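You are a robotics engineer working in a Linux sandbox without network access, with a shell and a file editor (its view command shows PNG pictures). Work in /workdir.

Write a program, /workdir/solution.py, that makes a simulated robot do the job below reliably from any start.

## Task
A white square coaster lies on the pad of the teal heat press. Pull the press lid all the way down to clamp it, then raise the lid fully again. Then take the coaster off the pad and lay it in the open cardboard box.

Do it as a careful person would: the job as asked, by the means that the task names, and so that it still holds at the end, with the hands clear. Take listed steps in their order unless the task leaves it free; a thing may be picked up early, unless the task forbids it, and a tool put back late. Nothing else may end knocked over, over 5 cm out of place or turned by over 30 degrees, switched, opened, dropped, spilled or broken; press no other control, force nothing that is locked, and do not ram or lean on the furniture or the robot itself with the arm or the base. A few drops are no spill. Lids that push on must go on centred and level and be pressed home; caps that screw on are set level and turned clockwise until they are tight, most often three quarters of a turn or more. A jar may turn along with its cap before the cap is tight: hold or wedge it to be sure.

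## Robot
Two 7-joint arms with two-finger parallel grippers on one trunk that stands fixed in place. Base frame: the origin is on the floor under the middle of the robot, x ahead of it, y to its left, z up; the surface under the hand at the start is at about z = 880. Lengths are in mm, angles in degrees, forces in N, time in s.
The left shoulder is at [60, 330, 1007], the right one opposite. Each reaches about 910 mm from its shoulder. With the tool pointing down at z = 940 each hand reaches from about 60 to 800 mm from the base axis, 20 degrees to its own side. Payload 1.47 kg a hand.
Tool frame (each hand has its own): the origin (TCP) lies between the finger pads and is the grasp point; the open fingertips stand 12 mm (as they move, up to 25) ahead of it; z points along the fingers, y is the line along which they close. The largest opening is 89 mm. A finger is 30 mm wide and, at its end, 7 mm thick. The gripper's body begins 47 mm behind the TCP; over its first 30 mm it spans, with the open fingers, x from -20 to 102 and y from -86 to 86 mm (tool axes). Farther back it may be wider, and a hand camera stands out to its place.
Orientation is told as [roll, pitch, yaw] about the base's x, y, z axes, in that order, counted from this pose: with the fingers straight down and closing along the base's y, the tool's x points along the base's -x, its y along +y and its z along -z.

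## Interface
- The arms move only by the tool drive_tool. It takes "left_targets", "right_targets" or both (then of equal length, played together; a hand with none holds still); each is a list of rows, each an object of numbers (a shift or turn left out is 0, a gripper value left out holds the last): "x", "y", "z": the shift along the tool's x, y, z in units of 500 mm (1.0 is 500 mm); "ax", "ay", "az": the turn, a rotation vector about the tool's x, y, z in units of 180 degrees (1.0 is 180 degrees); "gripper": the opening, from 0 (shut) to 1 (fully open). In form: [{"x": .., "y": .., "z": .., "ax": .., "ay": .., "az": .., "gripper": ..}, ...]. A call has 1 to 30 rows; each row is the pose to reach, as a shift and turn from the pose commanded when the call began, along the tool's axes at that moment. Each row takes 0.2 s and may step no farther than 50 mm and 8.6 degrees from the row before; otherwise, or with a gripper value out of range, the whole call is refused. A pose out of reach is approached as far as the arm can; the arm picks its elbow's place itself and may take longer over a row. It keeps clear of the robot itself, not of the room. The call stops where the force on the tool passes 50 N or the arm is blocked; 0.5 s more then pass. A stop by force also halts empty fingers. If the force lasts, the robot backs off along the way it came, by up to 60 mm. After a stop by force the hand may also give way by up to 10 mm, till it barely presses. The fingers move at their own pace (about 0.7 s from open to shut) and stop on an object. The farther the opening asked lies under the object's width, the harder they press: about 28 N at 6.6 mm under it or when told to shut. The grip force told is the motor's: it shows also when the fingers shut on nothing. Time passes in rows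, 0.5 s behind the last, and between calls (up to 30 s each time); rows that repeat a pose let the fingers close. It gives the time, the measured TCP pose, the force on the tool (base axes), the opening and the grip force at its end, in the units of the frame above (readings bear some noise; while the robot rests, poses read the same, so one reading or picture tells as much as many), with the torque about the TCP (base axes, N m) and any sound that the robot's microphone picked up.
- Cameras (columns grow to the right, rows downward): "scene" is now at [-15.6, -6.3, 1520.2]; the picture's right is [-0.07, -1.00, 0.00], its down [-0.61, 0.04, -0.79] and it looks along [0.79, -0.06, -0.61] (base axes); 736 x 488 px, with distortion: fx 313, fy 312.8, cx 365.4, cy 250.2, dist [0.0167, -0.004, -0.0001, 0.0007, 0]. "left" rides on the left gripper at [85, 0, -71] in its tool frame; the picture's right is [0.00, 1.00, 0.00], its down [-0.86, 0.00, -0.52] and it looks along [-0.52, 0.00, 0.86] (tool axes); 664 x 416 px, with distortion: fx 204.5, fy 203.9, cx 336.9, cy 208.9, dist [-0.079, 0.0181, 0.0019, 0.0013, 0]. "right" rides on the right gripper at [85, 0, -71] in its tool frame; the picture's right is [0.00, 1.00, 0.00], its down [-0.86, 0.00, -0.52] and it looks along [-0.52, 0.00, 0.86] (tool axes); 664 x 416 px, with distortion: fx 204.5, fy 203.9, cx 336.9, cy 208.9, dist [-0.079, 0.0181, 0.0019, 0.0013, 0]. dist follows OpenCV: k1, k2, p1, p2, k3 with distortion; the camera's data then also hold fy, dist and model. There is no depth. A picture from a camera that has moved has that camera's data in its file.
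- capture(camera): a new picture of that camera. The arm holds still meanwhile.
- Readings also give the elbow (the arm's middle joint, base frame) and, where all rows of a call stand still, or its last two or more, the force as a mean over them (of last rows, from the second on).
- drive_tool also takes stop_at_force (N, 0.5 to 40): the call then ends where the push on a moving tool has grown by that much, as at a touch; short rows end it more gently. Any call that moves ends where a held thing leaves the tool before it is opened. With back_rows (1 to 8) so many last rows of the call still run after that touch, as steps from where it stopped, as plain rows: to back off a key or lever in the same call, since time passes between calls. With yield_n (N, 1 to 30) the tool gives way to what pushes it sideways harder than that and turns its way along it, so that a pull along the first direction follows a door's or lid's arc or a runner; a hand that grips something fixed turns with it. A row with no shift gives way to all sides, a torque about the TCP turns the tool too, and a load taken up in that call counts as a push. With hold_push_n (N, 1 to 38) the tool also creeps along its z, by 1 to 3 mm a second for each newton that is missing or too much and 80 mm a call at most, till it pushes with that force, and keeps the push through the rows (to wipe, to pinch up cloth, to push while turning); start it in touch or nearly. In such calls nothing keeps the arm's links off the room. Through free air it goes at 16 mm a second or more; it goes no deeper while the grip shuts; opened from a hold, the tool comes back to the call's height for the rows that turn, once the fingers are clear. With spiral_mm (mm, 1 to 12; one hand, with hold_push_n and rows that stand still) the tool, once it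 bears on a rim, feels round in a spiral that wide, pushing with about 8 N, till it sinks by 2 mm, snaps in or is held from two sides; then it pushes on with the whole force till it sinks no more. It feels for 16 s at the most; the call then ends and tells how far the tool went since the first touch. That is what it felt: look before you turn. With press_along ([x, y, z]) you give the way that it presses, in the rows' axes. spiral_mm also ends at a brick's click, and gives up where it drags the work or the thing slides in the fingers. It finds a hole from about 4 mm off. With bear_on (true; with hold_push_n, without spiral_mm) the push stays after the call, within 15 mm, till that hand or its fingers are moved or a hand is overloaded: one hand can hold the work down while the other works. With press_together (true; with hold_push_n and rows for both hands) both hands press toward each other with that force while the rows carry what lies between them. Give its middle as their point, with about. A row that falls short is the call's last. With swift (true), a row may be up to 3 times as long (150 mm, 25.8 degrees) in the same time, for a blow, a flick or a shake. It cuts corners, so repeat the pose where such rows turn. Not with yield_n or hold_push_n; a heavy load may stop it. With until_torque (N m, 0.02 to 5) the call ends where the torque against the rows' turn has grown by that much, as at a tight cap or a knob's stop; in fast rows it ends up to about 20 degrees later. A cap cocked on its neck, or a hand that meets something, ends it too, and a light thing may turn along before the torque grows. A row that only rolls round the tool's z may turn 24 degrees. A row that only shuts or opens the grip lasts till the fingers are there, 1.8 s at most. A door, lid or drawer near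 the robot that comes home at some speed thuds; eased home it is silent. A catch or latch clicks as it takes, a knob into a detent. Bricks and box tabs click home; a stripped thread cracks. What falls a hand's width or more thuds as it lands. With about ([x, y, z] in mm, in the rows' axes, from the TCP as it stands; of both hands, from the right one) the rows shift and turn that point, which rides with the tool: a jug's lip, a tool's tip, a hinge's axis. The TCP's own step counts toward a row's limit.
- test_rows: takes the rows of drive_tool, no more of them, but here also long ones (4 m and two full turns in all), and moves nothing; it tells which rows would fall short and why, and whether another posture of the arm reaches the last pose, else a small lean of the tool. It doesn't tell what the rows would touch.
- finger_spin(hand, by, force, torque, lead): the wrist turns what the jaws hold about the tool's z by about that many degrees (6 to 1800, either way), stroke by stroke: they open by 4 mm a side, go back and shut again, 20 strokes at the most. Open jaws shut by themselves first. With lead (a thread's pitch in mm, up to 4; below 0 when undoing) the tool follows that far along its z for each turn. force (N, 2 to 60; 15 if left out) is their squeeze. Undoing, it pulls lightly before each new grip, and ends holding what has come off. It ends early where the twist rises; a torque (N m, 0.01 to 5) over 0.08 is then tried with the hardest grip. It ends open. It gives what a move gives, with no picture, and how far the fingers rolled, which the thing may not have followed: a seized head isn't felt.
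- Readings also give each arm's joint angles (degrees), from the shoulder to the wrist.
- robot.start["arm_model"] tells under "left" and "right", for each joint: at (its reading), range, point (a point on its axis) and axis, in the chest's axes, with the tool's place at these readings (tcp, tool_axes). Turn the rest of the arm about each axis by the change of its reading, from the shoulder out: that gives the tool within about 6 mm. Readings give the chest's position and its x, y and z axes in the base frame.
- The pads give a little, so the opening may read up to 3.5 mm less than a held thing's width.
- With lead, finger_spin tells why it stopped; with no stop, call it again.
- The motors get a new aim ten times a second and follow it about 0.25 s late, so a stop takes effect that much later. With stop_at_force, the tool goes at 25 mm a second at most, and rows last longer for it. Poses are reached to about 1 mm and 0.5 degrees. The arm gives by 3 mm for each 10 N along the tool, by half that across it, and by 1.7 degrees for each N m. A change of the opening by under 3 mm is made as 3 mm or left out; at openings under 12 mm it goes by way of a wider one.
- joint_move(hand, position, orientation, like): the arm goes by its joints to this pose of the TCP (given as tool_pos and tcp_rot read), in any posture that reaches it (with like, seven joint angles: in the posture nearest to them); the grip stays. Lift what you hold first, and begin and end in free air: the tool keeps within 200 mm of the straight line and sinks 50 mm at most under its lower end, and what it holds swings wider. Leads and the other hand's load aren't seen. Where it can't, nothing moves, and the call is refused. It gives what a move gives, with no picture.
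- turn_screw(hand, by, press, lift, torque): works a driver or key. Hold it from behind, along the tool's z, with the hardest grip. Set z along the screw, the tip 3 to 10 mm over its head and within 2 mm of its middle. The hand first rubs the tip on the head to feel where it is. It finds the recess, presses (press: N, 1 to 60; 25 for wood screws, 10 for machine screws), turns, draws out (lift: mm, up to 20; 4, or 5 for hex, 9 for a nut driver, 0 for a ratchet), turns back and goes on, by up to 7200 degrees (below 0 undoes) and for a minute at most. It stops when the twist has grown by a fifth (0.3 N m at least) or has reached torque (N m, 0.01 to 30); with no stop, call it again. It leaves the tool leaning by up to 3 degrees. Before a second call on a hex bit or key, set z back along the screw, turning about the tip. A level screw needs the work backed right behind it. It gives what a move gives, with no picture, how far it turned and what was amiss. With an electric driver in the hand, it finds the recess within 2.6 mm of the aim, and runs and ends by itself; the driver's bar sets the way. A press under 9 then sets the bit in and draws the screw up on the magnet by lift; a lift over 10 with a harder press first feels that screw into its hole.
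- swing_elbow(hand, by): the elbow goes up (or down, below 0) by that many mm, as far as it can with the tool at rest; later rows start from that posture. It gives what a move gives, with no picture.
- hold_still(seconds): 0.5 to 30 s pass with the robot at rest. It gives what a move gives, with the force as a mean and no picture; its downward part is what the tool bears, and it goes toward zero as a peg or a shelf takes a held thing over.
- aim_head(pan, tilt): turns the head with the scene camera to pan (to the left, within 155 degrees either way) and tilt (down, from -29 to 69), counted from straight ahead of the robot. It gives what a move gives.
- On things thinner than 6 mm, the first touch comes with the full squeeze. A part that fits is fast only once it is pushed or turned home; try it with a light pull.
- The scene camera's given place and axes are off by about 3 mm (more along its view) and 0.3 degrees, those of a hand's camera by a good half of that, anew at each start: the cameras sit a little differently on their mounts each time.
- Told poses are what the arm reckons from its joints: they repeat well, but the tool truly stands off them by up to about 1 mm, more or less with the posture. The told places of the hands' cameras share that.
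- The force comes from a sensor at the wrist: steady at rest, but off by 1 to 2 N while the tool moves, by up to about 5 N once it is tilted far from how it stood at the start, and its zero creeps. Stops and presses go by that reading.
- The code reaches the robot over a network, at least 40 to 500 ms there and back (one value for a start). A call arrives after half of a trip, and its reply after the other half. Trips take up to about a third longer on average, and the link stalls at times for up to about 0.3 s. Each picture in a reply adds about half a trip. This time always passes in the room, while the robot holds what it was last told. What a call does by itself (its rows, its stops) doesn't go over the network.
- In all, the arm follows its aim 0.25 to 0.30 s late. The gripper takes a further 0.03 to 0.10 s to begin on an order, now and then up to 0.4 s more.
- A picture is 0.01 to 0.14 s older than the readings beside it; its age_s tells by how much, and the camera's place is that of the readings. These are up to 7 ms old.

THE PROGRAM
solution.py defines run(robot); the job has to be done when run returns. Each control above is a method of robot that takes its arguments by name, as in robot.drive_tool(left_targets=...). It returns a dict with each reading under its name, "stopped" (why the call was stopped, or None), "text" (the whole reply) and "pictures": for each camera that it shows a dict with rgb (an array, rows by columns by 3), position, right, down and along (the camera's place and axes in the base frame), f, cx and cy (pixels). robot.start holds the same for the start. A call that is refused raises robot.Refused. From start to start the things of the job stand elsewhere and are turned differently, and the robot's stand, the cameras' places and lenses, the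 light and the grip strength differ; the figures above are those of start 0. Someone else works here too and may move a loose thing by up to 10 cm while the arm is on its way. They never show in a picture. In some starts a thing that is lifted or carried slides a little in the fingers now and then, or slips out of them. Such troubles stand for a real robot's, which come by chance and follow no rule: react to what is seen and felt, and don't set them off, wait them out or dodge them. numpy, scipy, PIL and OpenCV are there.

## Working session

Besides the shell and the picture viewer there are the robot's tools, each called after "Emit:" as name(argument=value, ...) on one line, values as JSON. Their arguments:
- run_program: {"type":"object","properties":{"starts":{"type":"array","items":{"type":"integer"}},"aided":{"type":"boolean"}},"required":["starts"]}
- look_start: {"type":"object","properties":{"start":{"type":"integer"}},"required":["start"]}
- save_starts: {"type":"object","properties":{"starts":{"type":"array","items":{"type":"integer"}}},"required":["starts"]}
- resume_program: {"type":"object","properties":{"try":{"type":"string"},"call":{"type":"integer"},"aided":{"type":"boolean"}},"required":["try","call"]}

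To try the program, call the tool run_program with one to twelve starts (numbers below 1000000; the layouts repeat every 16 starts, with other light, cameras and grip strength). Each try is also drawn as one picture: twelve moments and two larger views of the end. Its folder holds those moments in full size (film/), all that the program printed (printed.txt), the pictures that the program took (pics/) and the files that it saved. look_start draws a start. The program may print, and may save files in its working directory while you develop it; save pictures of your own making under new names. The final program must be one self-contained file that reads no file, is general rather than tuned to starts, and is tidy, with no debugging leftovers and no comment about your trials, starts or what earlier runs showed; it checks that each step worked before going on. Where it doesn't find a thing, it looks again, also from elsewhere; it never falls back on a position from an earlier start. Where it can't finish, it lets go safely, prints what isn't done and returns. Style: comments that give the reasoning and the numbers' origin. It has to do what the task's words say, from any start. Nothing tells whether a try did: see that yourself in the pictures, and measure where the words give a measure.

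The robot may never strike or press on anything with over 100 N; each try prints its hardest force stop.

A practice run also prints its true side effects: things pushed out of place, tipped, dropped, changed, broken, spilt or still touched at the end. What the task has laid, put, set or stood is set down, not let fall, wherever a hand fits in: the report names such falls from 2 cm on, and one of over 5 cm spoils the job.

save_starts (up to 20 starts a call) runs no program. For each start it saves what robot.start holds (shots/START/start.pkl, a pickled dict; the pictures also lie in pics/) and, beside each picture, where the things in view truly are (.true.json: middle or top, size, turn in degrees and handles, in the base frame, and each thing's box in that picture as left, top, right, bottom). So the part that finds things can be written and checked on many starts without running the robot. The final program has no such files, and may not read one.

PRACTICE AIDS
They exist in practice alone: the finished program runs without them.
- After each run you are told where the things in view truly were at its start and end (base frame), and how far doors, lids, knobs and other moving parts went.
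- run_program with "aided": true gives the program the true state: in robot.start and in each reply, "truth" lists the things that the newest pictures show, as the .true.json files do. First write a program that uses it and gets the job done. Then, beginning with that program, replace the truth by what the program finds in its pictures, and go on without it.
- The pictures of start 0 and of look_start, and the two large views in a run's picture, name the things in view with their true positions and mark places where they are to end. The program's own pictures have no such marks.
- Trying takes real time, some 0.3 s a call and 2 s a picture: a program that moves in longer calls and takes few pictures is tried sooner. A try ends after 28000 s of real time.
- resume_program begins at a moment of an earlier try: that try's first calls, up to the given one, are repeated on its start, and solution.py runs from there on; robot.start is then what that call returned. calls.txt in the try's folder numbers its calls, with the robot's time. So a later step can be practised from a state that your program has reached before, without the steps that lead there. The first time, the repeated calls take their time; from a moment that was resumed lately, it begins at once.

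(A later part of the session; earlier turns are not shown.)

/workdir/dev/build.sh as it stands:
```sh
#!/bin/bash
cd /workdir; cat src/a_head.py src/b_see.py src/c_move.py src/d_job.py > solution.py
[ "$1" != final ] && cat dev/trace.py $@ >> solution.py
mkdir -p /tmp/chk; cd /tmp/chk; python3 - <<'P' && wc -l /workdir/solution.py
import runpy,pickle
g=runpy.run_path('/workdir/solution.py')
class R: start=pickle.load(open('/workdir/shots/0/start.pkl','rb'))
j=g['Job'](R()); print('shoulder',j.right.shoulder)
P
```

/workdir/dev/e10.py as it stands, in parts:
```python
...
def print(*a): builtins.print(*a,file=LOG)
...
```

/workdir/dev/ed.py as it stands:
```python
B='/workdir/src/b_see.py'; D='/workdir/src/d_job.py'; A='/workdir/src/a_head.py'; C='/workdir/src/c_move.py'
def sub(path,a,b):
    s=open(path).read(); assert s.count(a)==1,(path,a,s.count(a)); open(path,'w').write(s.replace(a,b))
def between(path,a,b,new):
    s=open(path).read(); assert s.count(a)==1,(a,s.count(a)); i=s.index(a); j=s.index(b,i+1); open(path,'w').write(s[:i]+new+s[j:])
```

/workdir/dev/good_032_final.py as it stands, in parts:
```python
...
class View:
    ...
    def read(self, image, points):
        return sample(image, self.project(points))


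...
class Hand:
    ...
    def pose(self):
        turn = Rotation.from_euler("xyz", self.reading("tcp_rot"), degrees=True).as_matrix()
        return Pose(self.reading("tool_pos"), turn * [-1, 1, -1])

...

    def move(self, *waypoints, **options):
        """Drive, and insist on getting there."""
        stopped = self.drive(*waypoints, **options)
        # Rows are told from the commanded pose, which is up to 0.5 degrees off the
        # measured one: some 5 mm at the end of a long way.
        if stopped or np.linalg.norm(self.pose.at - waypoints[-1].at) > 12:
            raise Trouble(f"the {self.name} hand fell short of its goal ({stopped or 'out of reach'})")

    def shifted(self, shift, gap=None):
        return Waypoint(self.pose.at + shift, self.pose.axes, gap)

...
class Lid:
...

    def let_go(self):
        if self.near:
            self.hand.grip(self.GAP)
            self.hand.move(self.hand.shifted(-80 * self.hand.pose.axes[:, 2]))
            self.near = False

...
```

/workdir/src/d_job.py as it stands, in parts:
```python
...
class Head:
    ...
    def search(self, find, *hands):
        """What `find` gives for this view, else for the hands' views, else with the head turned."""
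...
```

Emit:
run_program(starts=[300,301,302,303,304,305,306,307], aided=false)

```text
start 300: the program ran to its end; ended at 104 s after 82 calls; force stops 0; side effects: none; picture: runs/033_start300/film.png
truly, at the start (base frame, mm): heat press lid middle [615.0, 120.0, 1148.0], turned to 65.0 degrees (shut 0.0, open 65.0); coaster with transfer middle [540.0, 120.0, 957.0], turned 0.0 degrees; mailer top [592.0, -196.0, 884.0], turned 114.0 degrees; badge press lever middle [424.0, 505.0, 1183.0], turned to -0.0 degrees (shut 0.0, open 70.0); badge press upper die middle [430.0, 550.0, 1008.0], slid to -0.0 (shut 0.0, open 46.0); heat press  switch middle [338.0, 230.0, 913.0], turned to -0.0 degrees (shut 0.0, open 38.0); sticker pouch middle [300.0, -420.0, 882.0], turned -91.0 degrees; impulse sealer bar middle [608.0, -490.0, 997.0], turned to -0.0 degrees (shut 0.0, open 18.0); sticker pouch middle [300.0, -550.0, 882.0], turned -86.0 degrees; impulse sealer middle [570.0, -500.0, 922.0], turned -90.0 degrees; impulse sealer timer knob middle [461.0, -600.0, 909.0], turned to 0.0 degrees (shut 0.0, open 270.0); heat press middle [550.0, 120.0, 945.0], turned -90.0 degrees; open mailer box middle [592.0, -196.0, 905.0], turned 114.0 degrees
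truly, at the end (base frame, mm): heat press lid middle [615.0, 120.0, 1148.0], turned to 64.9 degrees (shut 0.0, open 65.0); coaster with transfer middle [615.0, -184.0, 886.0], turned 25.0 degrees; mailer top [595.0, -195.0, 884.0], turned 115.0 degrees; open mailer box middle [595.0, -195.0, 905.0], turned 115.0 degrees; badge press lever middle [424.0, 505.0, 1183.0], turned to -0.0 degrees (shut 0.0, open 70.0); impulse sealer bar middle [608.0, -490.0, 997.0], turned to -0.0 degrees (shut 0.0, open 18.0); impulse sealer middle [570.0, -500.0, 922.0], turned -90.0 degrees; heat press middle [550.0, 120.0, 945.0], turned -90.0 degrees; impulse sealer cord middle [787.0, -500.0, 973.0]; sticker pouch middle [300.0, -420.0, 882.0], turned -91.0 degrees; heat press cord middle [808.0, 120.0, 1001.0]; impulse sealer plug middle [821.0, -500.0, 1150.0], turned -90.0 degrees; badge press upper die middle [430.0, 550.0, 1008.0], slid to -0.0 (shut 0.0, open 46.0); heat press plug middle [821.0, 120.0, 1150.0], turned -90.0 degrees; heat press  switch middle [338.0, 230.0, 913.0], turned to -0.0 degrees (shut 0.0, open 38.0); impulse sealer timer knob middle [461.0, -600.0, 909.0], turned to 0.0 degrees (shut 0.0, open 270.0)
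truly, parts that move: heat press lid turns from 0 (shut) to 65 (open) degrees: 65 at the start, 0.1 to 65 on the way, 64.9 at the end; badge press lever turns from 0 (shut) to 70 (open) degrees: -0 at the start, -0 to -0 on the way, -0 at the end; badge press upper die slides from 0 (shut) to 46 (open) mm: -0 at the start, -0 to -0 on the way, -0 at the end; heat press  switch turns from 0 (shut) to 38 (open) degrees: -0 at the start, -0 to -0 on the way, -0 at the end; impulse sealer bar turns from 0 (shut) to 18 (open) degrees: -0 at the start, -0 to -0 on the way, -0 at the end; impulse sealer timer knob turns from 0 (shut) to 270 (open) degrees: 0 at the start, 0 to 0 on the way, 0 at the end
Done: the lid was clamped and raised again, and the coaster lies in the box.

start 301: the program ran to its end; ended at 135 s after 81 calls; force stops 0; side effects: none; picture: runs/033_start301/film.png
truly, at the start (base frame, mm): heat press lid middle [615.0, 120.0, 1148.0], turned to 65.0 degrees (shut 0.0, open 65.0); coaster with transfer middle [540.0, 120.0, 957.0], turned 0.0 degrees; mailer top [489.0, -213.0, 884.0], turned -34.0 degrees; badge press lever middle [424.0, 505.0, 1183.0], turned to -0.0 degrees (shut 0.0, open 70.0); badge press upper die middle [430.0, 550.0, 1008.0], slid to -0.0 (shut 0.0, open 46.0); heat press  switch middle [338.0, 230.0, 913.0], turned to -0.0 degrees (shut 0.0, open 38.0); sticker pouch middle [300.0, -420.0, 882.0], turned -91.0 degrees; open mailer box middle [489.0, -213.0, 905.0], turned -34.0 degrees; impulse sealer bar middle [608.0, -490.0, 997.0], turned to -0.0 degrees (shut 0.0, open 18.0); sticker pouch middle [300.0, -550.0, 882.0], turned -86.0 degrees; impulse sealer middle [570.0, -500.0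, 922.0], turned -90.0 degrees; impulse sealer timer knob middle [461.0, -600.0, 909.0], turned to 0.0 degrees (shut 0.0, open 270.0); heat press middle [550.0, 120.0, 945.0], turned -90.0 degrees
truly, at the end (base frame, mm): heat press lid middle [615.0, 120.0, 1147.0], turned to 64.8 degrees (shut 0.0, open 65.0); coaster with transfer middle [520.0, -232.0, 886.0], turned -34.0 degrees; mailer top [491.0, -215.0, 884.0], turned -34.0 degrees; open mailer box middle [491.0, -215.0, 905.0], turned -34.0 degrees; badge press lever middle [424.0, 505.0, 1183.0], turned to -0.0 degrees (shut 0.0, open 70.0); impulse sealer bar middle [608.0, -490.0, 997.0], turned to -0.0 degrees (shut 0.0, open 18.0); sticker pouch middle [300.0, -420.0, 882.0], turned -91.0 degrees; impulse sealer middle [570.0, -500.0, 922.0], turned -90.0 degrees; heat press middle [550.0, 120.0, 945.0], turned -90.0 degrees; badge press upper die middle [430.0, 550.0, 1008.0], slid to -0.0 (shut 0.0, open 46.0); impulse sealer timer knob middle [461.0, -600.0, 909.0], turned to 0.0 degrees (shut 0.0, open 270.0); sticker pouch middle [300.0, -550.0, 882.0], turned -86.0 degrees; impulse sealer cord middle [787.0, -500.0, 973.0]; heat press  switch middle [338.0, 230.0, 913.0], turned to -0.0 degrees (shut 0.0, open 38.0)
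truly, parts that move: heat press lid turns from 0 (shut) to 65 (open) degrees: 65 at the start, 0.1 to 65 on the way, 64.8 at the end; badge press lever turns from 0 (shut) to 70 (open) degrees: -0 at the start, -0 to -0 on the way, -0 at the end; badge press upper die slides from 0 (shut) to 46 (open) mm: -0 at the start, -0 to -0 on the way, -0 at the end; heat press  switch turns from 0 (shut) to 38 (open) degrees: -0 at the start, -0 to -0 on the way, -0 at the end; impulse sealer bar turns from 0 (shut) to 18 (open) degrees: -0 at the start, -0 to -0 on the way, -0 at the end; impulse sealer timer knob turns from 0 (shut) to 270 (open) degrees: 0 at the start, 0 to 0 on the way, 0 at the end
Done: the lid was clamped and raised again, and the coaster lies in the box.

start 302: the program ran to its end; ended at 105 s after 81 calls; force stops 0; side effects: none; picture: runs/033_start302/film.png
truly, at the start (base frame, mm): heat press lid middle [615.0, 170.0, 1148.0], turned to 65.0 degrees (shut 0.0, open 65.0); coaster with transfer middle [540.0, 170.0, 957.0], turned 0.0 degrees; mailer top [331.0, -177.0, 884.0], turned -27.0 degrees; badge press lever middle [424.0, 555.0, 1183.0], turned to -0.0 degrees (shut 0.0, open 70.0); heat press  switch middle [338.0, 280.0, 913.0], turned to -0.0 degrees (shut 0.0, open 38.0); sticker pouch middle [300.0, -370.0, 882.0], turned -91.0 degrees; badge press upper die middle [430.0, 600.0, 1008.0], slid to -0.0 (shut 0.0, open 46.0); open mailer box middle [331.0, -177.0, 905.0], turned -27.0 degrees; impulse sealer bar middle [608.0, -440.0, 997.0], turned to -0.0 degrees (shut 0.0, open 18.0); sticker pouch middle [300.0, -500.0, 882.0], turned -86.0 degrees; impulse sealer timer knob middle [461.0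, -550.0, 909.0], turned to 0.0 degrees (shut 0.0, open 270.0); heat press middle [550.0, 170.0, 945.0], turned -90.0 degrees; impulse sealer middle [570.0, -450.0, 922.0], turned -90.0 degrees
truly, at the end (base frame, mm): heat press lid middle [615.0, 170.0, 1148.0], turned to 64.9 degrees (shut 0.0, open 65.0); coaster with transfer middle [364.0, -194.0, 886.0], turned -26.0 degrees; mailer top [334.0, -179.0, 884.0], turned -26.0 degrees; open mailer box middle [334.0, -179.0, 905.0], turned -26.0 degrees; badge press lever middle [424.0, 555.0, 1183.0], turned to -0.0 degrees (shut 0.0, open 70.0); sticker pouch middle [300.0, -370.0, 882.0], turned -91.0 degrees; sticker pouch middle [300.0, -500.0, 882.0], turned -86.0 degrees; impulse sealer bar middle [608.0, -440.0, 997.0], turned to -0.0 degrees (shut 0.0, open 18.0); impulse sealer middle [570.0, -450.0, 922.0], turned -90.0 degrees; badge press upper die middle [430.0, 600.0, 1008.0], slid to -0.0 (shut 0.0, open 46.0); impulse sealer timer knob middle [461.0, -550.0, 909.0], turned to 0.0 degrees (shut 0.0, open 270.0); heat press middle [550.0, 170.0, 945.0], turned -90.0 degrees; heat press  switch middle [338.0, 280.0, 913.0], turned to -0.0 degrees (shut 0.0, open 38.0)
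truly, parts that move: heat press lid turns from 0 (shut) to 65 (open) degrees: 65 at the start, 0.1 to 65 on the way, 64.9 at the end; badge press lever turns from 0 (shut) to 70 (open) degrees: -0 at the start, -0 to -0 on the way, -0 at the end; heat press  switch turns from 0 (shut) to 38 (open) degrees: -0 at the start, -0 to -0 on the way, -0 at the end; badge press upper die slides from 0 (shut) to 46 (open) mm: -0 at the start, -0 to -0 on the way, -0 at the end; impulse sealer bar turns from 0 (shut) to 18 (open) degrees: -0 at the start, -0 to -0 on the way, -0 at the end; impulse sealer timer knob turns from 0 (shut) to 270 (open) degrees: 0 at the start, 0 to 0 on the way, 0 at the end
Done: the lid was clamped and raised again, and the coaster lies in the box.

start 303: the program ran to its end; ended at 140 s after 79 calls; force stops 0; side effects: none; picture: runs/033_start303/film.png
truly, at the start (base frame, mm): heat press lid middle [615.0, 220.0, 1148.0], turned to 65.0 degrees (shut 0.0, open 65.0); coaster with transfer middle [540.0, 220.0, 957.0], turned 0.0 degrees; mailer top [405.0, -72.0, 884.0], turned -168.0 degrees; badge press lever middle [424.0, 605.0, 1183.0], turned to -0.0 degrees (shut 0.0, open 70.0); heat press  switch middle [338.0, 330.0, 913.0], turned to -0.0 degrees (shut 0.0, open 38.0); sticker pouch middle [300.0, -320.0, 882.0], turned -91.0 degrees; heat press middle [550.0, 220.0, 945.0], turned -90.0 degrees; sticker pouch middle [300.0, -450.0, 882.0], turned -86.0 degrees; impulse sealer bar middle [608.0, -390.0, 997.0], turned to -0.0 degrees (shut 0.0, open 18.0); impulse sealer timer knob middle [461.0, -500.0, 909.0], turned to 0.0 degrees (shut 0.0, open 270.0); badge press upper die middle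 [430.0, 650.0, 1008.0], slid to -0.0 (shut 0.0, open 46.0); impulse sealer middle [570.0, -400.0, 922.0], turned -90.0 degrees; heat press plug middle [821.0, 220.0, 1150.0], turned -90.0 degrees; open mailer box middle [405.0, -72.0, 905.0], turned -168.0 degrees
truly, at the end (base frame, mm): heat press lid middle [615.0, 220.0, 1147.0], turned to 64.8 degrees (shut 0.0, open 65.0); coaster with transfer middle [441.0, -62.0, 886.0], turned 12.0 degrees; mailer top [409.0, -71.0, 884.0], turned -168.0 degrees; open mailer box middle [409.0, -71.0, 905.0], turned -168.0 degrees; badge press lever middle [424.0, 605.0, 1183.0], turned to -0.0 degrees (shut 0.0, open 70.0); sticker pouch middle [300.0, -320.0, 882.0], turned -91.0 degrees; heat press middle [550.0, 220.0, 945.0], turned -90.0 degrees; impulse sealer bar middle [608.0, -390.0, 997.0], turned to -0.0 degrees (shut 0.0, open 18.0); impulse sealer middle [570.0, -400.0, 922.0], turned -90.0 degrees; badge press upper die middle [430.0, 650.0, 1008.0], slid to -0.0 (shut 0.0, open 46.0); sticker pouch middle [300.0, -450.0, 882.0], turned -86.0 degrees; impulse sealer timer knob middle [461.0, -500.0, 909.0], turned to 0.0 degrees (shut 0.0, open 270.0)
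truly, parts that move: heat press lid turns from 0 (shut) to 65 (open) degrees: 65 at the start, 0.1 to 65 on the way, 64.8 at the end; badge press lever turns from 0 (shut) to 70 (open) degrees: -0 at the start, -0 to -0 on the way, -0 at the end; heat press  switch turns from 0 (shut) to 38 (open) degrees: -0 at the start, -0 to -0 on the way, -0 at the end; impulse sealer bar turns from 0 (shut) to 18 (open) degrees: -0 at the start, -0 to -0 on the way, -0 at the end; impulse sealer timer knob turns from 0 (shut) to 270 (open) degrees: 0 at the start, 0 to 0 on the way, 0 at the end; badge press upper die slides from 0 (shut) to 46 (open) mm: -0 at the start, -0 to -0 on the way, -0 at the end
Done: the lid was clamped and raised again, and the coaster lies in the box.

start 304: the program ran to its end; ended at 99 s after 81 calls; force stops 0; side effects: none; picture: runs/033_start304/film.png
truly, at the start (base frame, mm): heat press lid middle [615.0, 170.0, 1148.0], turned to 65.0 degrees (shut 0.0, open 65.0); coaster with transfer middle [540.0, 170.0, 957.0], turned 0.0 degrees; mailer top [415.0, -128.0, 884.0], turned -149.0 degrees; badge press lever middle [424.0, 555.0, 1183.0], turned to -0.0 degrees (shut 0.0, open 70.0); heat press  switch middle [338.0, 280.0, 913.0], turned to -0.0 degrees (shut 0.0, open 38.0); sticker pouch middle [300.0, -370.0, 882.0], turned -91.0 degrees; badge press upper die middle [430.0, 600.0, 1008.0], slid to -0.0 (shut 0.0, open 46.0); impulse sealer bar middle [608.0, -440.0, 997.0], turned to -0.0 degrees (shut 0.0, open 18.0); sticker pouch middle [300.0, -500.0, 882.0], turned -86.0 degrees; open mailer box middle [415.0, -128.0, 905.0], turned -149.0 degrees; impulse sealer timer knob middle [461.0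, -550.0, 909.0], turned to 0.0 degrees (shut 0.0, open 270.0); heat press middle [550.0, 170.0, 945.0], turned -90.0 degrees; impulse sealer middle [570.0, -450.0, 922.0], turned -90.0 degrees
truly, at the end (base frame, mm): heat press lid middle [615.0, 170.0, 1148.0], turned to 64.9 degrees (shut 0.0, open 65.0); coaster with transfer middle [444.0, -108.0, 886.0], turned 31.0 degrees; mailer top [417.0, -127.0, 884.0], turned -149.0 degrees; open mailer box middle [417.0, -127.0, 905.0], turned -149.0 degrees; badge press lever middle [424.0, 555.0, 1183.0], turned to -0.0 degrees (shut 0.0, open 70.0); sticker pouch middle [300.0, -370.0, 882.0], turned -91.0 degrees; heat press middle [550.0, 170.0, 945.0], turned -90.0 degrees; impulse sealer bar middle [608.0, -440.0, 997.0], turned to -0.0 degrees (shut 0.0, open 18.0); impulse sealer middle [570.0, -450.0, 922.0], turned -90.0 degrees; badge press upper die middle [430.0, 600.0, 1008.0], slid to -0.0 (shut 0.0, open 46.0); sticker pouch middle [300.0, -500.0, 882.0], turned -86.0 degrees; heat press  switch middle [338.0, 280.0, 913.0], turned to -0.0 degrees (shut 0.0, open 38.0); impulse sealer timer knob middle [461.0, -550.0, 909.0], turned to 0.0 degrees (shut 0.0, open 270.0)
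truly, parts that move: heat press lid turns from 0 (shut) to 65 (open) degrees: 65 at the start, 0.1 to 65 on the way, 64.9 at the end; badge press lever turns from 0 (shut) to 70 (open) degrees: -0 at the start, -0 to -0 on the way, -0 at the end; heat press  switch turns from 0 (shut) to 38 (open) degrees: -0 at the start, -0 to -0 on the way, -0 at the end; badge press upper die slides from 0 (shut) to 46 (open) mm: -0 at the start, -0 to -0 on the way, -0 at the end; impulse sealer bar turns from 0 (shut) to 18 (open) degrees: -0 at the start, -0 to -0 on the way, -0 at the end; impulse sealer timer knob turns from 0 (shut) to 270 (open) degrees: 0 at the start, 0 to 0 on the way, 0 at the end
Done: the lid was clamped and raised again, and the coaster lies in the box.

start 305: the program ran to its end; ended at 147 s after 93 calls; force stops 0; side effects: none; picture: runs/033_start305/film.png
truly, at the start (base frame, mm): heat press lid middle [615.0, 170.0, 1148.0], turned to 65.0 degrees (shut 0.0, open 65.0); coaster with transfer middle [540.0, 170.0, 957.0], turned 0.0 degrees; mailer top [321.0, -103.0, 884.0], turned -62.0 degrees; badge press lever middle [424.0, 555.0, 1183.0], turned to -0.0 degrees (shut 0.0, open 70.0); heat press  switch middle [338.0, 280.0, 913.0], turned to -0.0 degrees (shut 0.0, open 38.0); sticker pouch middle [300.0, -370.0, 882.0], turned -91.0 degrees; badge press upper die middle [430.0, 600.0, 1008.0], slid to -0.0 (shut 0.0, open 46.0); impulse sealer bar middle [608.0, -440.0, 997.0], turned to -0.0 degrees (shut 0.0, open 18.0); sticker pouch middle [300.0, -500.0, 882.0], turned -86.0 degrees; open mailer box middle [321.0, -103.0, 905.0], turned -62.0 degrees; impulse sealer timer knob middle [461.0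, -550.0, 909.0], turned to 0.0 degrees (shut 0.0, open 270.0); heat press middle [550.0, 170.0, 945.0], turned -90.0 degrees; impulse sealer middle [570.0, -450.0, 922.0], turned -90.0 degrees
truly, at the end (base frame, mm): heat press lid middle [615.0, 170.0, 1147.0], turned to 64.8 degrees (shut 0.0, open 65.0); coaster with transfer middle [343.0, -90.0, 886.0], turned 29.0 degrees; mailer top [323.0, -102.0, 884.0], turned -61.0 degrees; open mailer box middle [323.0, -102.0, 905.0], turned -61.0 degrees; badge press lever middle [424.0, 555.0, 1183.0], turned to -0.0 degrees (shut 0.0, open 70.0); sticker pouch middle [300.0, -370.0, 882.0], turned -91.0 degrees; heat press middle [550.0, 170.0, 945.0], turned -90.0 degrees; badge press upper die middle [430.0, 600.0, 1008.0], slid to -0.0 (shut 0.0, open 46.0); heat press  switch middle [338.0, 280.0, 913.0], turned to -0.0 degrees (shut 0.0, open 38.0); sticker pouch middle [300.0, -500.0, 882.0], turned -86.0 degrees; impulse sealer middle [570.0, -450.0, 922.0], turned -90.0 degrees
truly, parts that move: heat press lid turns from 0 (shut) to 65 (open) degrees: 65 at the start, 0.1 to 65 on the way, 64.8 at the end; badge press lever turns from 0 (shut) to 70 (open) degrees: -0 at the start, -0 to -0 on the way, -0 at the end; heat press  switch turns from 0 (shut) to 38 (open) degrees: -0 at the start, -0 to -0 on the way, -0 at the end; badge press upper die slides from 0 (shut) to 46 (open) mm: -0 at the start, -0 to -0 on the way, -0 at the end; impulse sealer bar turns from 0 (shut) to 18 (open) degrees: -0 at the start, -0 to -0 on the way, -0 at the end; impulse sealer timer knob turns from 0 (shut) to 270 (open) degrees: 0 at the start, 0 to 0 on the way, 0 at the end
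Done: the lid was clamped and raised again, and the coaster lies in the box.

start 306: the program ran to its end; ended at 95 s after 80 calls; force stops 0; side effects: none; picture: runs/033_start306/film.png
truly, at the start (base frame, mm): heat press lid middle [615.0, 220.0, 1148.0], turned to 65.0 degrees (shut 0.0, open 65.0); coaster with transfer middle [540.0, 220.0, 957.0], turned 0.0 degrees; mailer top [544.0, -100.0, 884.0], turned 13.0 degrees; badge press lever middle [424.0, 605.0, 1183.0], turned to -0.0 degrees (shut 0.0, open 70.0); heat press  switch middle [338.0, 330.0, 913.0], turned to -0.0 degrees (shut 0.0, open 38.0); sticker pouch middle [300.0, -320.0, 882.0], turned -91.0 degrees; sticker pouch middle [300.0, -450.0, 882.0], turned -86.0 degrees; impulse sealer bar middle [608.0, -390.0, 997.0], turned to -0.0 degrees (shut 0.0, open 18.0); impulse sealer timer knob middle [461.0, -500.0, 909.0], turned to 0.0 degrees (shut 0.0, open 270.0); badge press upper die middle [430.0, 650.0, 1008.0], slid to -0.0 (shut 0.0, open 46.0); heat press middle [550.0, 220.0, 945.0], turned -90.0 degrees; impulse sealer middle [570.0, -400.0, 922.0], turned -90.0 degrees
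truly, at the end (base frame, mm): heat press lid middle [615.0, 220.0, 1148.0], turned to 64.9 degrees (shut 0.0, open 65.0); coaster with transfer middle [578.0, -90.0, 886.0], turned 13.0 degrees; mailer top [547.0, -99.0, 884.0], turned 13.0 degrees; open mailer box middle [547.0, -99.0, 905.0], turned 13.0 degrees; badge press lever middle [424.0, 605.0, 1183.0], turned to -0.0 degrees (shut 0.0, open 70.0); impulse sealer bar middle [608.0, -390.0, 997.0], turned to -0.0 degrees (shut 0.0, open 18.0); impulse sealer middle [570.0, -400.0, 922.0], turned -90.0 degrees; heat press middle [550.0, 220.0, 945.0], turned -90.0 degrees; sticker pouch middle [300.0, -320.0, 882.0], turned -91.0 degrees; impulse sealer cord middle [787.0, -400.0, 973.0]; badge press upper die middle [430.0, 650.0, 1008.0], slid to -0.0 (shut 0.0, open 46.0); heat press cord middle [808.0, 220.0, 1001.0]; impulse sealer plug middle [821.0, -400.0, 1150.0], turned -90.0 degrees; impulse sealer timer knob middle [461.0, -500.0, 909.0], turned to 0.0 degrees (shut 0.0, open 270.0); heat press  switch middle [338.0, 330.0, 913.0], turned to -0.0 degrees (shut 0.0, open 38.0); heat press plug middle [821.0, 220.0, 1150.0], turned -90.0 degrees
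truly, parts that move: heat press lid turns from 0 (shut) to 65 (open) degrees: 65 at the start, 0.1 to 65 on the way, 64.9 at the end; badge press lever turns from 0 (shut) to 70 (open) degrees: -0 at the start, -0 to -0 on the way, -0 at the end; heat press  switch turns from 0 (shut) to 38 (open) degrees: -0 at the start, -0 to -0 on the way, -0 at the end; impulse sealer bar turns from 0 (shut) to 18 (open) degrees: -0 at the start, -0 to -0 on the way, -0 at the end; impulse sealer timer knob turns from 0 (shut) to 270 (open) degrees: 0 at the start, 0 to 0 on the way, 0 at the end; badge press upper die slides from 0 (shut) to 46 (open) mm: -0 at the start, -0 to -0 on the way, -0 at the end
Done: the lid was clamped and raised again, and the coaster lies in the box.

start 307: the program ran to its end; ended at 159 s after 97 calls; force stops 0; side effects: none; picture: runs/033_start307/film.png
truly, at the start (base frame, mm): heat press lid middle [615.0, 120.0, 1148.0], turned to 65.0 degrees (shut 0.0, open 65.0); coaster with transfer middle [540.0, 120.0, 957.0], turned 0.0 degrees; mailer top [299.0, -204.0, 884.0], turned -137.0 degrees; badge press lever middle [424.0, 505.0, 1183.0], turned to -0.0 degrees (shut 0.0, open 70.0); badge press upper die middle [430.0, 550.0, 1008.0], slid to -0.0 (shut 0.0, open 46.0); heat press  switch middle [338.0, 230.0, 913.0], turned to -0.0 degrees (shut 0.0, open 38.0); open mailer box middle [299.0, -204.0, 905.0], turned -137.0 degrees; sticker pouch middle [300.0, -420.0, 882.0], turned -91.0 degrees; impulse sealer bar middle [608.0, -490.0, 997.0], turned to -0.0 degrees (shut 0.0, open 18.0); sticker pouch middle [300.0, -550.0, 882.0], turned -86.0 degrees; impulse sealer middle [570.0, -500.0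, 922.0], turned -90.0 degrees; impulse sealer timer knob middle [461.0, -600.0, 909.0], turned to 0.0 degrees (shut 0.0, open 270.0); heat press middle [550.0, 120.0, 945.0], turned -90.0 degrees
truly, at the end (base frame, mm): heat press lid middle [615.0, 120.0, 1147.0], turned to 64.8 degrees (shut 0.0, open 65.0); coaster with transfer middle [325.0, -177.0, 886.0], turned 42.0 degrees; mailer top [302.0, -201.0, 884.0], turned -138.0 degrees; open mailer box middle [302.0, -201.0, 905.0], turned -138.0 degrees; badge press lever middle [424.0, 505.0, 1183.0], turned to -0.0 degrees (shut 0.0, open 70.0); sticker pouch middle [300.0, -420.0, 882.0], turned -91.0 degrees; sticker pouch middle [300.0, -550.0, 882.0], turned -86.0 degrees; badge press upper die middle [430.0, 550.0, 1008.0], slid to -0.0 (shut 0.0, open 46.0); impulse sealer bar middle [608.0, -490.0, 997.0], turned to -0.0 degrees (shut 0.0, open 18.0); impulse sealer middle [570.0, -500.0, 922.0], turned -90.0 degrees; heat press middle [550.0, 120.0, 945.0], turned -90.0 degrees; heat press  switch middle [338.0, 230.0, 913.0], turned to -0.0 degrees (shut 0.0, open 38.0)
truly, parts that move: heat press lid turns from 0 (shut) to 65 (open) degrees: 65 at the start, 0.1 to 65 on the way, 64.8 at the end; badge press lever turns from 0 (shut) to 70 (open) degrees: -0 at the start, -0 to -0 on the way, -0 at the end; badge press upper die slides from 0 (shut) to 46 (open) mm: -0 at the start, -0 to -0 on the way, -0 at the end; heat press  switch turns from 0 (shut) to 38 (open) degrees: -0 at the start, -0 to -0 on the way, -0 at the end; impulse sealer bar turns from 0 (shut) to 18 (open) degrees: -0 at the start, -0 to -0 on the way, -0 at the end; impulse sealer timer knob turns from 0 (shut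) to 270 (open) degrees: 0 at the start, 0 to 0 on the way, 0 at the end
Trying again: the left hand fell short of its goal (out of reach).
Done: the lid was clamped and raised again, and the coaster lies in the box.
```

```bash
cd /workdir; dev/build.sh
```

```text
shoulder [  60.3 -330.  1007.1]
1202 /workdir/solution.py
```

Emit:
run_program(starts=[307], aided=true)

```text
start 307: the program ran to its end; ended at 140 s after 83 calls; force stops 0; side effects: none; picture: runs/034_start307/film.png
truly, at the start (base frame, mm): heat press lid middle [615.0, 120.0, 1148.0], turned to 65.0 degrees (shut 0.0, open 65.0); coaster with transfer middle [540.0, 120.0, 957.0], turned 0.0 degrees; mailer top [299.0, -204.0, 884.0], turned -137.0 degrees; badge press lever middle [424.0, 505.0, 1183.0], turned to -0.0 degrees (shut 0.0, open 70.0); badge press upper die middle [430.0, 550.0, 1008.0], slid to -0.0 (shut 0.0, open 46.0); heat press  switch middle [338.0, 230.0, 913.0], turned to -0.0 degrees (shut 0.0, open 38.0); open mailer box middle [299.0, -204.0, 905.0], turned -137.0 degrees; sticker pouch middle [300.0, -420.0, 882.0], turned -91.0 degrees; impulse sealer bar middle [608.0, -490.0, 997.0], turned to -0.0 degrees (shut 0.0, open 18.0); sticker pouch middle [300.0, -550.0, 882.0], turned -86.0 degrees; impulse sealer middle [570.0, -500.0, 922.0], turned -90.0 degrees; impulse sealer timer knob middle [461.0, -600.0, 909.0], turned to 0.0 degrees (shut 0.0, open 270.0); heat press middle [550.0, 120.0, 945.0], turned -90.0 degrees
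truly, at the end (base frame, mm): heat press lid middle [615.0, 120.0, 1147.0], turned to 64.8 degrees (shut 0.0, open 65.0); coaster with transfer middle [317.0, -170.0, 886.0], turned 43.0 degrees; mailer top [302.0, -202.0, 884.0], turned -137.0 degrees; open mailer box middle [302.0, -202.0, 905.0], turned -137.0 degrees; badge press lever middle [424.0, 505.0, 1183.0], turned to -0.0 degrees (shut 0.0, open 70.0); sticker pouch middle [300.0, -420.0, 882.0], turned -91.0 degrees; sticker pouch middle [300.0, -550.0, 882.0], turned -86.0 degrees; badge press upper die middle [430.0, 550.0, 1008.0], slid to -0.0 (shut 0.0, open 46.0); impulse sealer middle [570.0, -500.0, 922.0], turned -90.0 degrees; impulse sealer bar middle [608.0, -490.0, 997.0], turned to -0.0 degrees (shut 0.0, open 18.0); heat press middle [550.0, 120.0, 945.0], turned -90.0 degrees; heat press  switch middle [338.0, 230.0, 913.0], turned to -0.0 degrees (shut 0.0, open 38.0)
truly, parts that move: heat press lid turns from 0 (shut) to 65 (open) degrees: 65 at the start, 0.1 to 65 on the way, 64.8 at the end; badge press lever turns from 0 (shut) to 70 (open) degrees: -0 at the start, -0 to -0 on the way, -0 at the end; badge press upper die slides from 0 (shut) to 46 (open) mm: -0 at the start, -0 to -0 on the way, -0 at the end; heat press  switch turns from 0 (shut) to 38 (open) degrees: -0 at the start, -0 to -0 on the way, -0 at the end; impulse sealer bar turns from 0 (shut) to 18 (open) degrees: -0 at the start, -0 to -0 on the way, -0 at the end; impulse sealer timer knob turns from 0 (shut) to 270 (open) degrees: 0 at the start, 0 to 0 on the way, 0 at the end
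Done: the lid was clamped and raised again, and the coaster lies in the box.
```

```bash
cd /workdir; dev/build.sh final; d=$(ls -d runs/*_start307 | tail -1); echo $d; grep -v "fit_coaster" $d/log.txt | grep -B9 -A8 TROUBLE | cut -c1-200; awk '{printf "%s:%s:%s ",$1,$2,substr($4,1,1)}' runs/033_start307/calls.txt | cut -c1-700
```

```text
shoulder [  60.3 -330.  1007.1]
1156 /workdir/solution.py
runs/034_start307
1:0.5:c 2:5.6:d 3:6.1:c 4:6.8:c 5:9.1:d 6:12.2:d 7:13.8:d 8:15.5:d 9:17.3:d 10:19.1:d 11:20.9:d 12:22.1:d 13:23.3:d 14:24.4:d 15:25.6:d 16:26.8:d 17:27.9:d 18:29.1:d 19:30.2:d 20:32.0:d 21:33.8:d 22:35.5:d 23:37.5:d 24:38.6:d 25:39.8:d 26:41.0:d 27:42.3:d 28:43.5:d 29:44.7:d 30:45.9:d 31:47.0:d 32:48.2:d 33:49.5:d 34:51.5:d 35:52.8:d 36:54.2:d 37:55.5:d 38:56.0:c 39:57.7:d 40:58.1:c 41:59.7:d 42:62.5:d 43:64.1:d 44:65.8:d 45:66.9:d 46:68.1:d 47:69.3:d 48:70.5:d 49:71.7:d 50:73.5:d 51:75.0:d 52:76.2:d 53:76.6:c 54:81.0:d 55:81.4:c 56:83.0:c 57:83.7:c 58:84.5:c 59:88.3:d 60:90.2:d 61:90.7:c 62:92.5:d 63:95.6:d 64:96.1:c 65:99.3:d 66:100.6:d 67:102.1:d 68:102.5:c 69:104.8:d 70:105.3:c 71:108.0:
```

```bash
cd /workdir; cat > solution.py <<'P'
def run(robot):
    print('\n'.join(l[:260] for l in robot.start['text'].split('\n') if not l.startswith(('right_','chest','head'))))
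P
ls runs/033_start307/pics | grep png | sed -n 4,10p; grep -n "^ 3[0-9] \|^ 2[89] " runs/034_start307/log.txt | cut -c1-150 | tail -9
```

```text
001_scene.png
004_left.png
005_scene.png
047_scene.png
049_left.png
065_left.png
068_scene.png
37: 31 pull<nudge                 t=47.2 l [596.5, 122.9, 1299.8] [-64, 0, 90] F [-16.2, -7.4, -6.3] gap 22.0  
38: 32 pull<nudge                 t=48.4 l [596.6, 122.9, 1299.9] [-64, 0, 90] F [-25.3, -4.6, -8.9] gap 22.0  
39: 33 pull<nudge                 t=49.6 l [596.6, 122.9, 1299.8] [-64, 0, 90] F [-16.6, -7.3, -6.4] gap 22.0  
40: 34 pull<nudge                 t=50.7 l [596.5, 122.9, 1299.8] [-64, 0, 90] F [-7.5, -10.4, -4.0] gap 22.0  
41: 35 pull<nudge                 t=51.9 l [596.5, 122.9, 1299.7] [-64, 0, 90] F [1.3, -12.9, -1.6] gap 22.0  
42: 36 grip<let_go                t=54.1 l [596.4, 123.1, 1299.8] [-64, 0, 90] F [-1.1, -0.7, -0.4] gap 46.4  
43: 37 let_go<work_lid            t=55.6 l [525.8, 133.9, 1338.8] [-65, 1, 92] F [-1.5, -0.5, -0.6] gap 46.4  
44: 38 inspect<work_lid           t=56.8 l [525.6, 122.6, 1333.8] [-65, 0, 90] F [-1.4, -0.3, -0.4] gap 46.4  
45: 39 inspect<work_lid           t= LOOK left co [540.0, 120.0, 957.0] y0.0 t0 lid 65.0
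```

Emit:
resume_program(try="033_start307", call=35)

```text
start 307: the program ran to its end; ended at 53 s after 0 calls; force stops 0; side effects: none; picture: runs/035_start307/film.png
truly, at the start (base frame, mm): heat press lid middle [615.0, 120.0, 1148.0], turned to 65.0 degrees (shut 0.0, open 65.0); coaster with transfer middle [540.0, 120.0, 957.0], turned 0.0 degrees; mailer top [299.0, -204.0, 884.0], turned -137.0 degrees; badge press lever middle [424.0, 505.0, 1183.0], turned to -0.0 degrees (shut 0.0, open 70.0); badge press upper die middle [430.0, 550.0, 1008.0], slid to -0.0 (shut 0.0, open 46.0); heat press  switch middle [338.0, 230.0, 913.0], turned to -0.0 degrees (shut 0.0, open 38.0); open mailer box middle [299.0, -204.0, 905.0], turned -137.0 degrees; sticker pouch middle [300.0, -420.0, 882.0], turned -91.0 degrees; impulse sealer bar middle [608.0, -490.0, 997.0], turned to -0.0 degrees (shut 0.0, open 18.0); sticker pouch middle [300.0, -550.0, 882.0], turned -86.0 degrees; impulse sealer middle [570.0, -500.0, 922.0], turned -90.0 degrees; impulse sealer timer knob middle [461.0, -600.0, 909.0], turned to 0.0 degrees (shut 0.0, open 270.0); heat press middle [550.0, 120.0, 945.0], turned -90.0 degrees
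truly, at the end (base frame, mm): heat press lid middle [616.0, 120.0, 1148.0], turned to 65.0 degrees (shut 0.0, open 65.0); coaster with transfer middle [540.0, 120.0, 957.0], turned 0.0 degrees; mailer top [299.0, -204.0, 884.0], turned -137.0 degrees; heat press plug middle [821.0, 120.0, 1150.0], turned -90.0 degrees; open mailer box middle [299.0, -204.0, 905.0], turned -137.0 degrees; sticker pouch middle [300.0, -420.0, 882.0], turned -91.0 degrees; impulse sealer bar middle [608.0, -490.0, 997.0], turned to -0.0 degrees (shut 0.0, open 18.0); sticker pouch middle [300.0, -550.0, 882.0], turned -86.0 degrees; badge press lever middle [424.0, 505.0, 1183.0], turned to -0.0 degrees (shut 0.0, open 70.0); heat press middle [550.0, 120.0, 945.0], turned -90.0 degrees; impulse sealer middle [570.0, -500.0, 922.0], turned -90.0 degrees; impulse sealer timer knob middle [461.0, -600.0, 909.0], turned to 0.0 degrees (shut 0.0, open 270.0); heat press cord middle [808.0, 120.0, 1001.0]
truly, parts that move: heat press lid turns from 0 (shut) to 65 (open) degrees: 65 at the start, 0.1 to 65 on the way, 65 at the end; badge press lever turns from 0 (shut) to 70 (open) degrees: -0 at the start, -0 to -0 on the way, -0 at the end; badge press upper die slides from 0 (shut) to 46 (open) mm: -0 at the start, -0 to -0 on the way, -0 at the end; heat press  switch turns from 0 (shut) to 38 (open) degrees: -0 at the start, -0 to -0 on the way, -0 at the end; impulse sealer bar turns from 0 (shut) to 18 (open) degrees: -0 at the start, -0 to -0 on the way, -0 at the end; impulse sealer timer knob turns from 0 (shut) to 270 (open) degrees: 0 at the start, 0 to 0 on the way, 0 at the end
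time_s: 52.8
left_tool_pos: [528.6, 133.3, 1339.5]
left_tcp_rot: [-64.7, 1.2, 92.2]
left_contact_force: [-1.8, -0.7, -0.9]
left_wrist_torque: [0.04, -0.23, 0.09]
left_finger_gap: 46.4
left_grasp_force: 0.1
left_joint angles: [65.8, -25.9, -22.0, 106.9, -61.9, 55.5, -28.4]
left_elbow: [42.7, 414.9, 1291.9]
left joints allow a turn about the tool's z of: [150.0, -210.0]
```

```bash
cd /workdir; dev/build.sh final
```

```text
shoulder [  60.3 -330.  1007.1]
1156 /workdir/solution.py
```

```bash
cd /workdir; cat > dev/t8.py <<'P'
import glob,re,sys,numpy as np
for f in sorted(sum((glob.glob(f'runs/{p}*/log.txt') for p in sys.argv[1:]),[])):
    L=[l for l in open(f) if re.search(r' l \[',l)]
    def P(l): return [np.array(eval(x)) for x in re.findall(r'\[[-\d., ]+\]',l)[:3]]
    pu=[P(l) for l in L if 'pull<' in l]
    i=[k for k,l in enumerate(L) if 'grip<let_go' in l]
    if not pu or not i: continue
    a,b=P(L[i[0]]),P(L[i[0]+1]); e=b[0]-(a[0]+[-72.5,0,33.8])
    print(f[5:-8],'side N %.0f'%max(abs(p[2][1]) for p in pu),'max N %.0f'%max(np.linalg.norm(p[2]) for p in pu),'| off aside %.0f across %.0f along %.0f'%(e[1],e@[.42,0,.91],e@[.91,0,-.42]),'calls',len(pu))
P
python3 dev/t8.py 015 016 031 034
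```

```text
015_start50 side N 12 max N 26 | off aside 7 across 6 along -1 calls 27
015_start62 side N 12 max N 23 | off aside 8 across 5 along -3 calls 27
015_start63 side N 11 max N 24 | off aside 1 across 5 along -3 calls 26
015_start64 side N 12 max N 32 | off aside 8 across 5 along -2 calls 29
015_start65 side N 4 max N 20 | off aside 3 across 6 along -3 calls 27
015_start67 side N 10 max N 21 | off aside 6 across 7 along -1 calls 26
016_start68 side N 11 max N 20 | off aside 8 across 6 along 1 calls 26
016_start69 side N 5 max N 24 | off aside 4 across 3 along -3 calls 30
016_start70 side N 10 max N 20 | off aside 4 across 4 along -3 calls 27
016_start71 side N 5 max N 23 | off aside 2 across 6 along -3 calls 27
016_start72 side N 14 max N 28 | off aside 7 across 4 along -0 calls 28
016_start73 side N 7 max N 25 | off aside 6 across 6 along -2 calls 29
016_start74 side N 4 max N 26 | off aside 2 across 7 along -4 calls 26
016_start75 side N 9 max N 22 | off aside 7 across 3 along -0 calls 28
016_start76 side N 11 max N 24 | off aside 7 across 7 along 0 calls 26
016_start77 side N 10 max N 23 | off aside 8 across 7 along 0 calls 27
031_start203 side N 12 max N 23 | off aside 7 across 4 along -1 calls 27
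031_start204 side N 10 max N 25 | off aside 5 across 4 along 1 calls 30
031_start221 side N 6 max N 26 | off aside 5 across 5 along -2 calls 29
031_start236 side N 13 max N 23 | off aside 9 across 7 along -1 calls 28
034_start307 side N 16 max N 27 | off aside 11 across 6 along -0 calls 28
```

```bash
cd /workdir; python3 - <<'P'
exec(open('/workdir/dev/ed.py').read())
sub(C,"def move(self, *waypoints, **options):","def move(self, *waypoints, within=12.0, **options):")
sub(C,"waypoints[-1].at) > 12:","waypoints[-1].at) > within:")
sub(D if "def let_go" in open(D).read() else C,"""            self.hand.move(self.hand.shifted(-80 * self.hand.pose.axes[:, 2]))
""","""            # Giving way to the lid leaves the commanded pose up to 13 mm off the measured one.
            self.hand.move(self.hand.shifted(-80 * self.hand.pose.axes[:, 2]), within=25)
""")
P
dev/build.sh final; cp solution.py dev/good_036_final.py; diff dev/good_032_final.py solution.py
```

```text
shoulder [  60.3 -330.  1007.1]
1157 /workdir/solution.py
554c554
<     def move(self, *waypoints, **options):
---
>     def move(self, *waypoints, within=12.0, **options):
559c559
<         if stopped or np.linalg.norm(self.pose.at - waypoints[-1].at) > 12:
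---
>         if stopped or np.linalg.norm(self.pose.at - waypoints[-1].at) > within:
638c638,639
<             self.hand.move(self.hand.shifted(-80 * self.hand.pose.axes[:, 2]))
---
>             # Giving way to the lid leaves the commanded pose up to 13 mm off the measured one.
>             self.hand.move(self.hand.shifted(-80 * self.hand.pose.axes[:, 2]), within=25)
```

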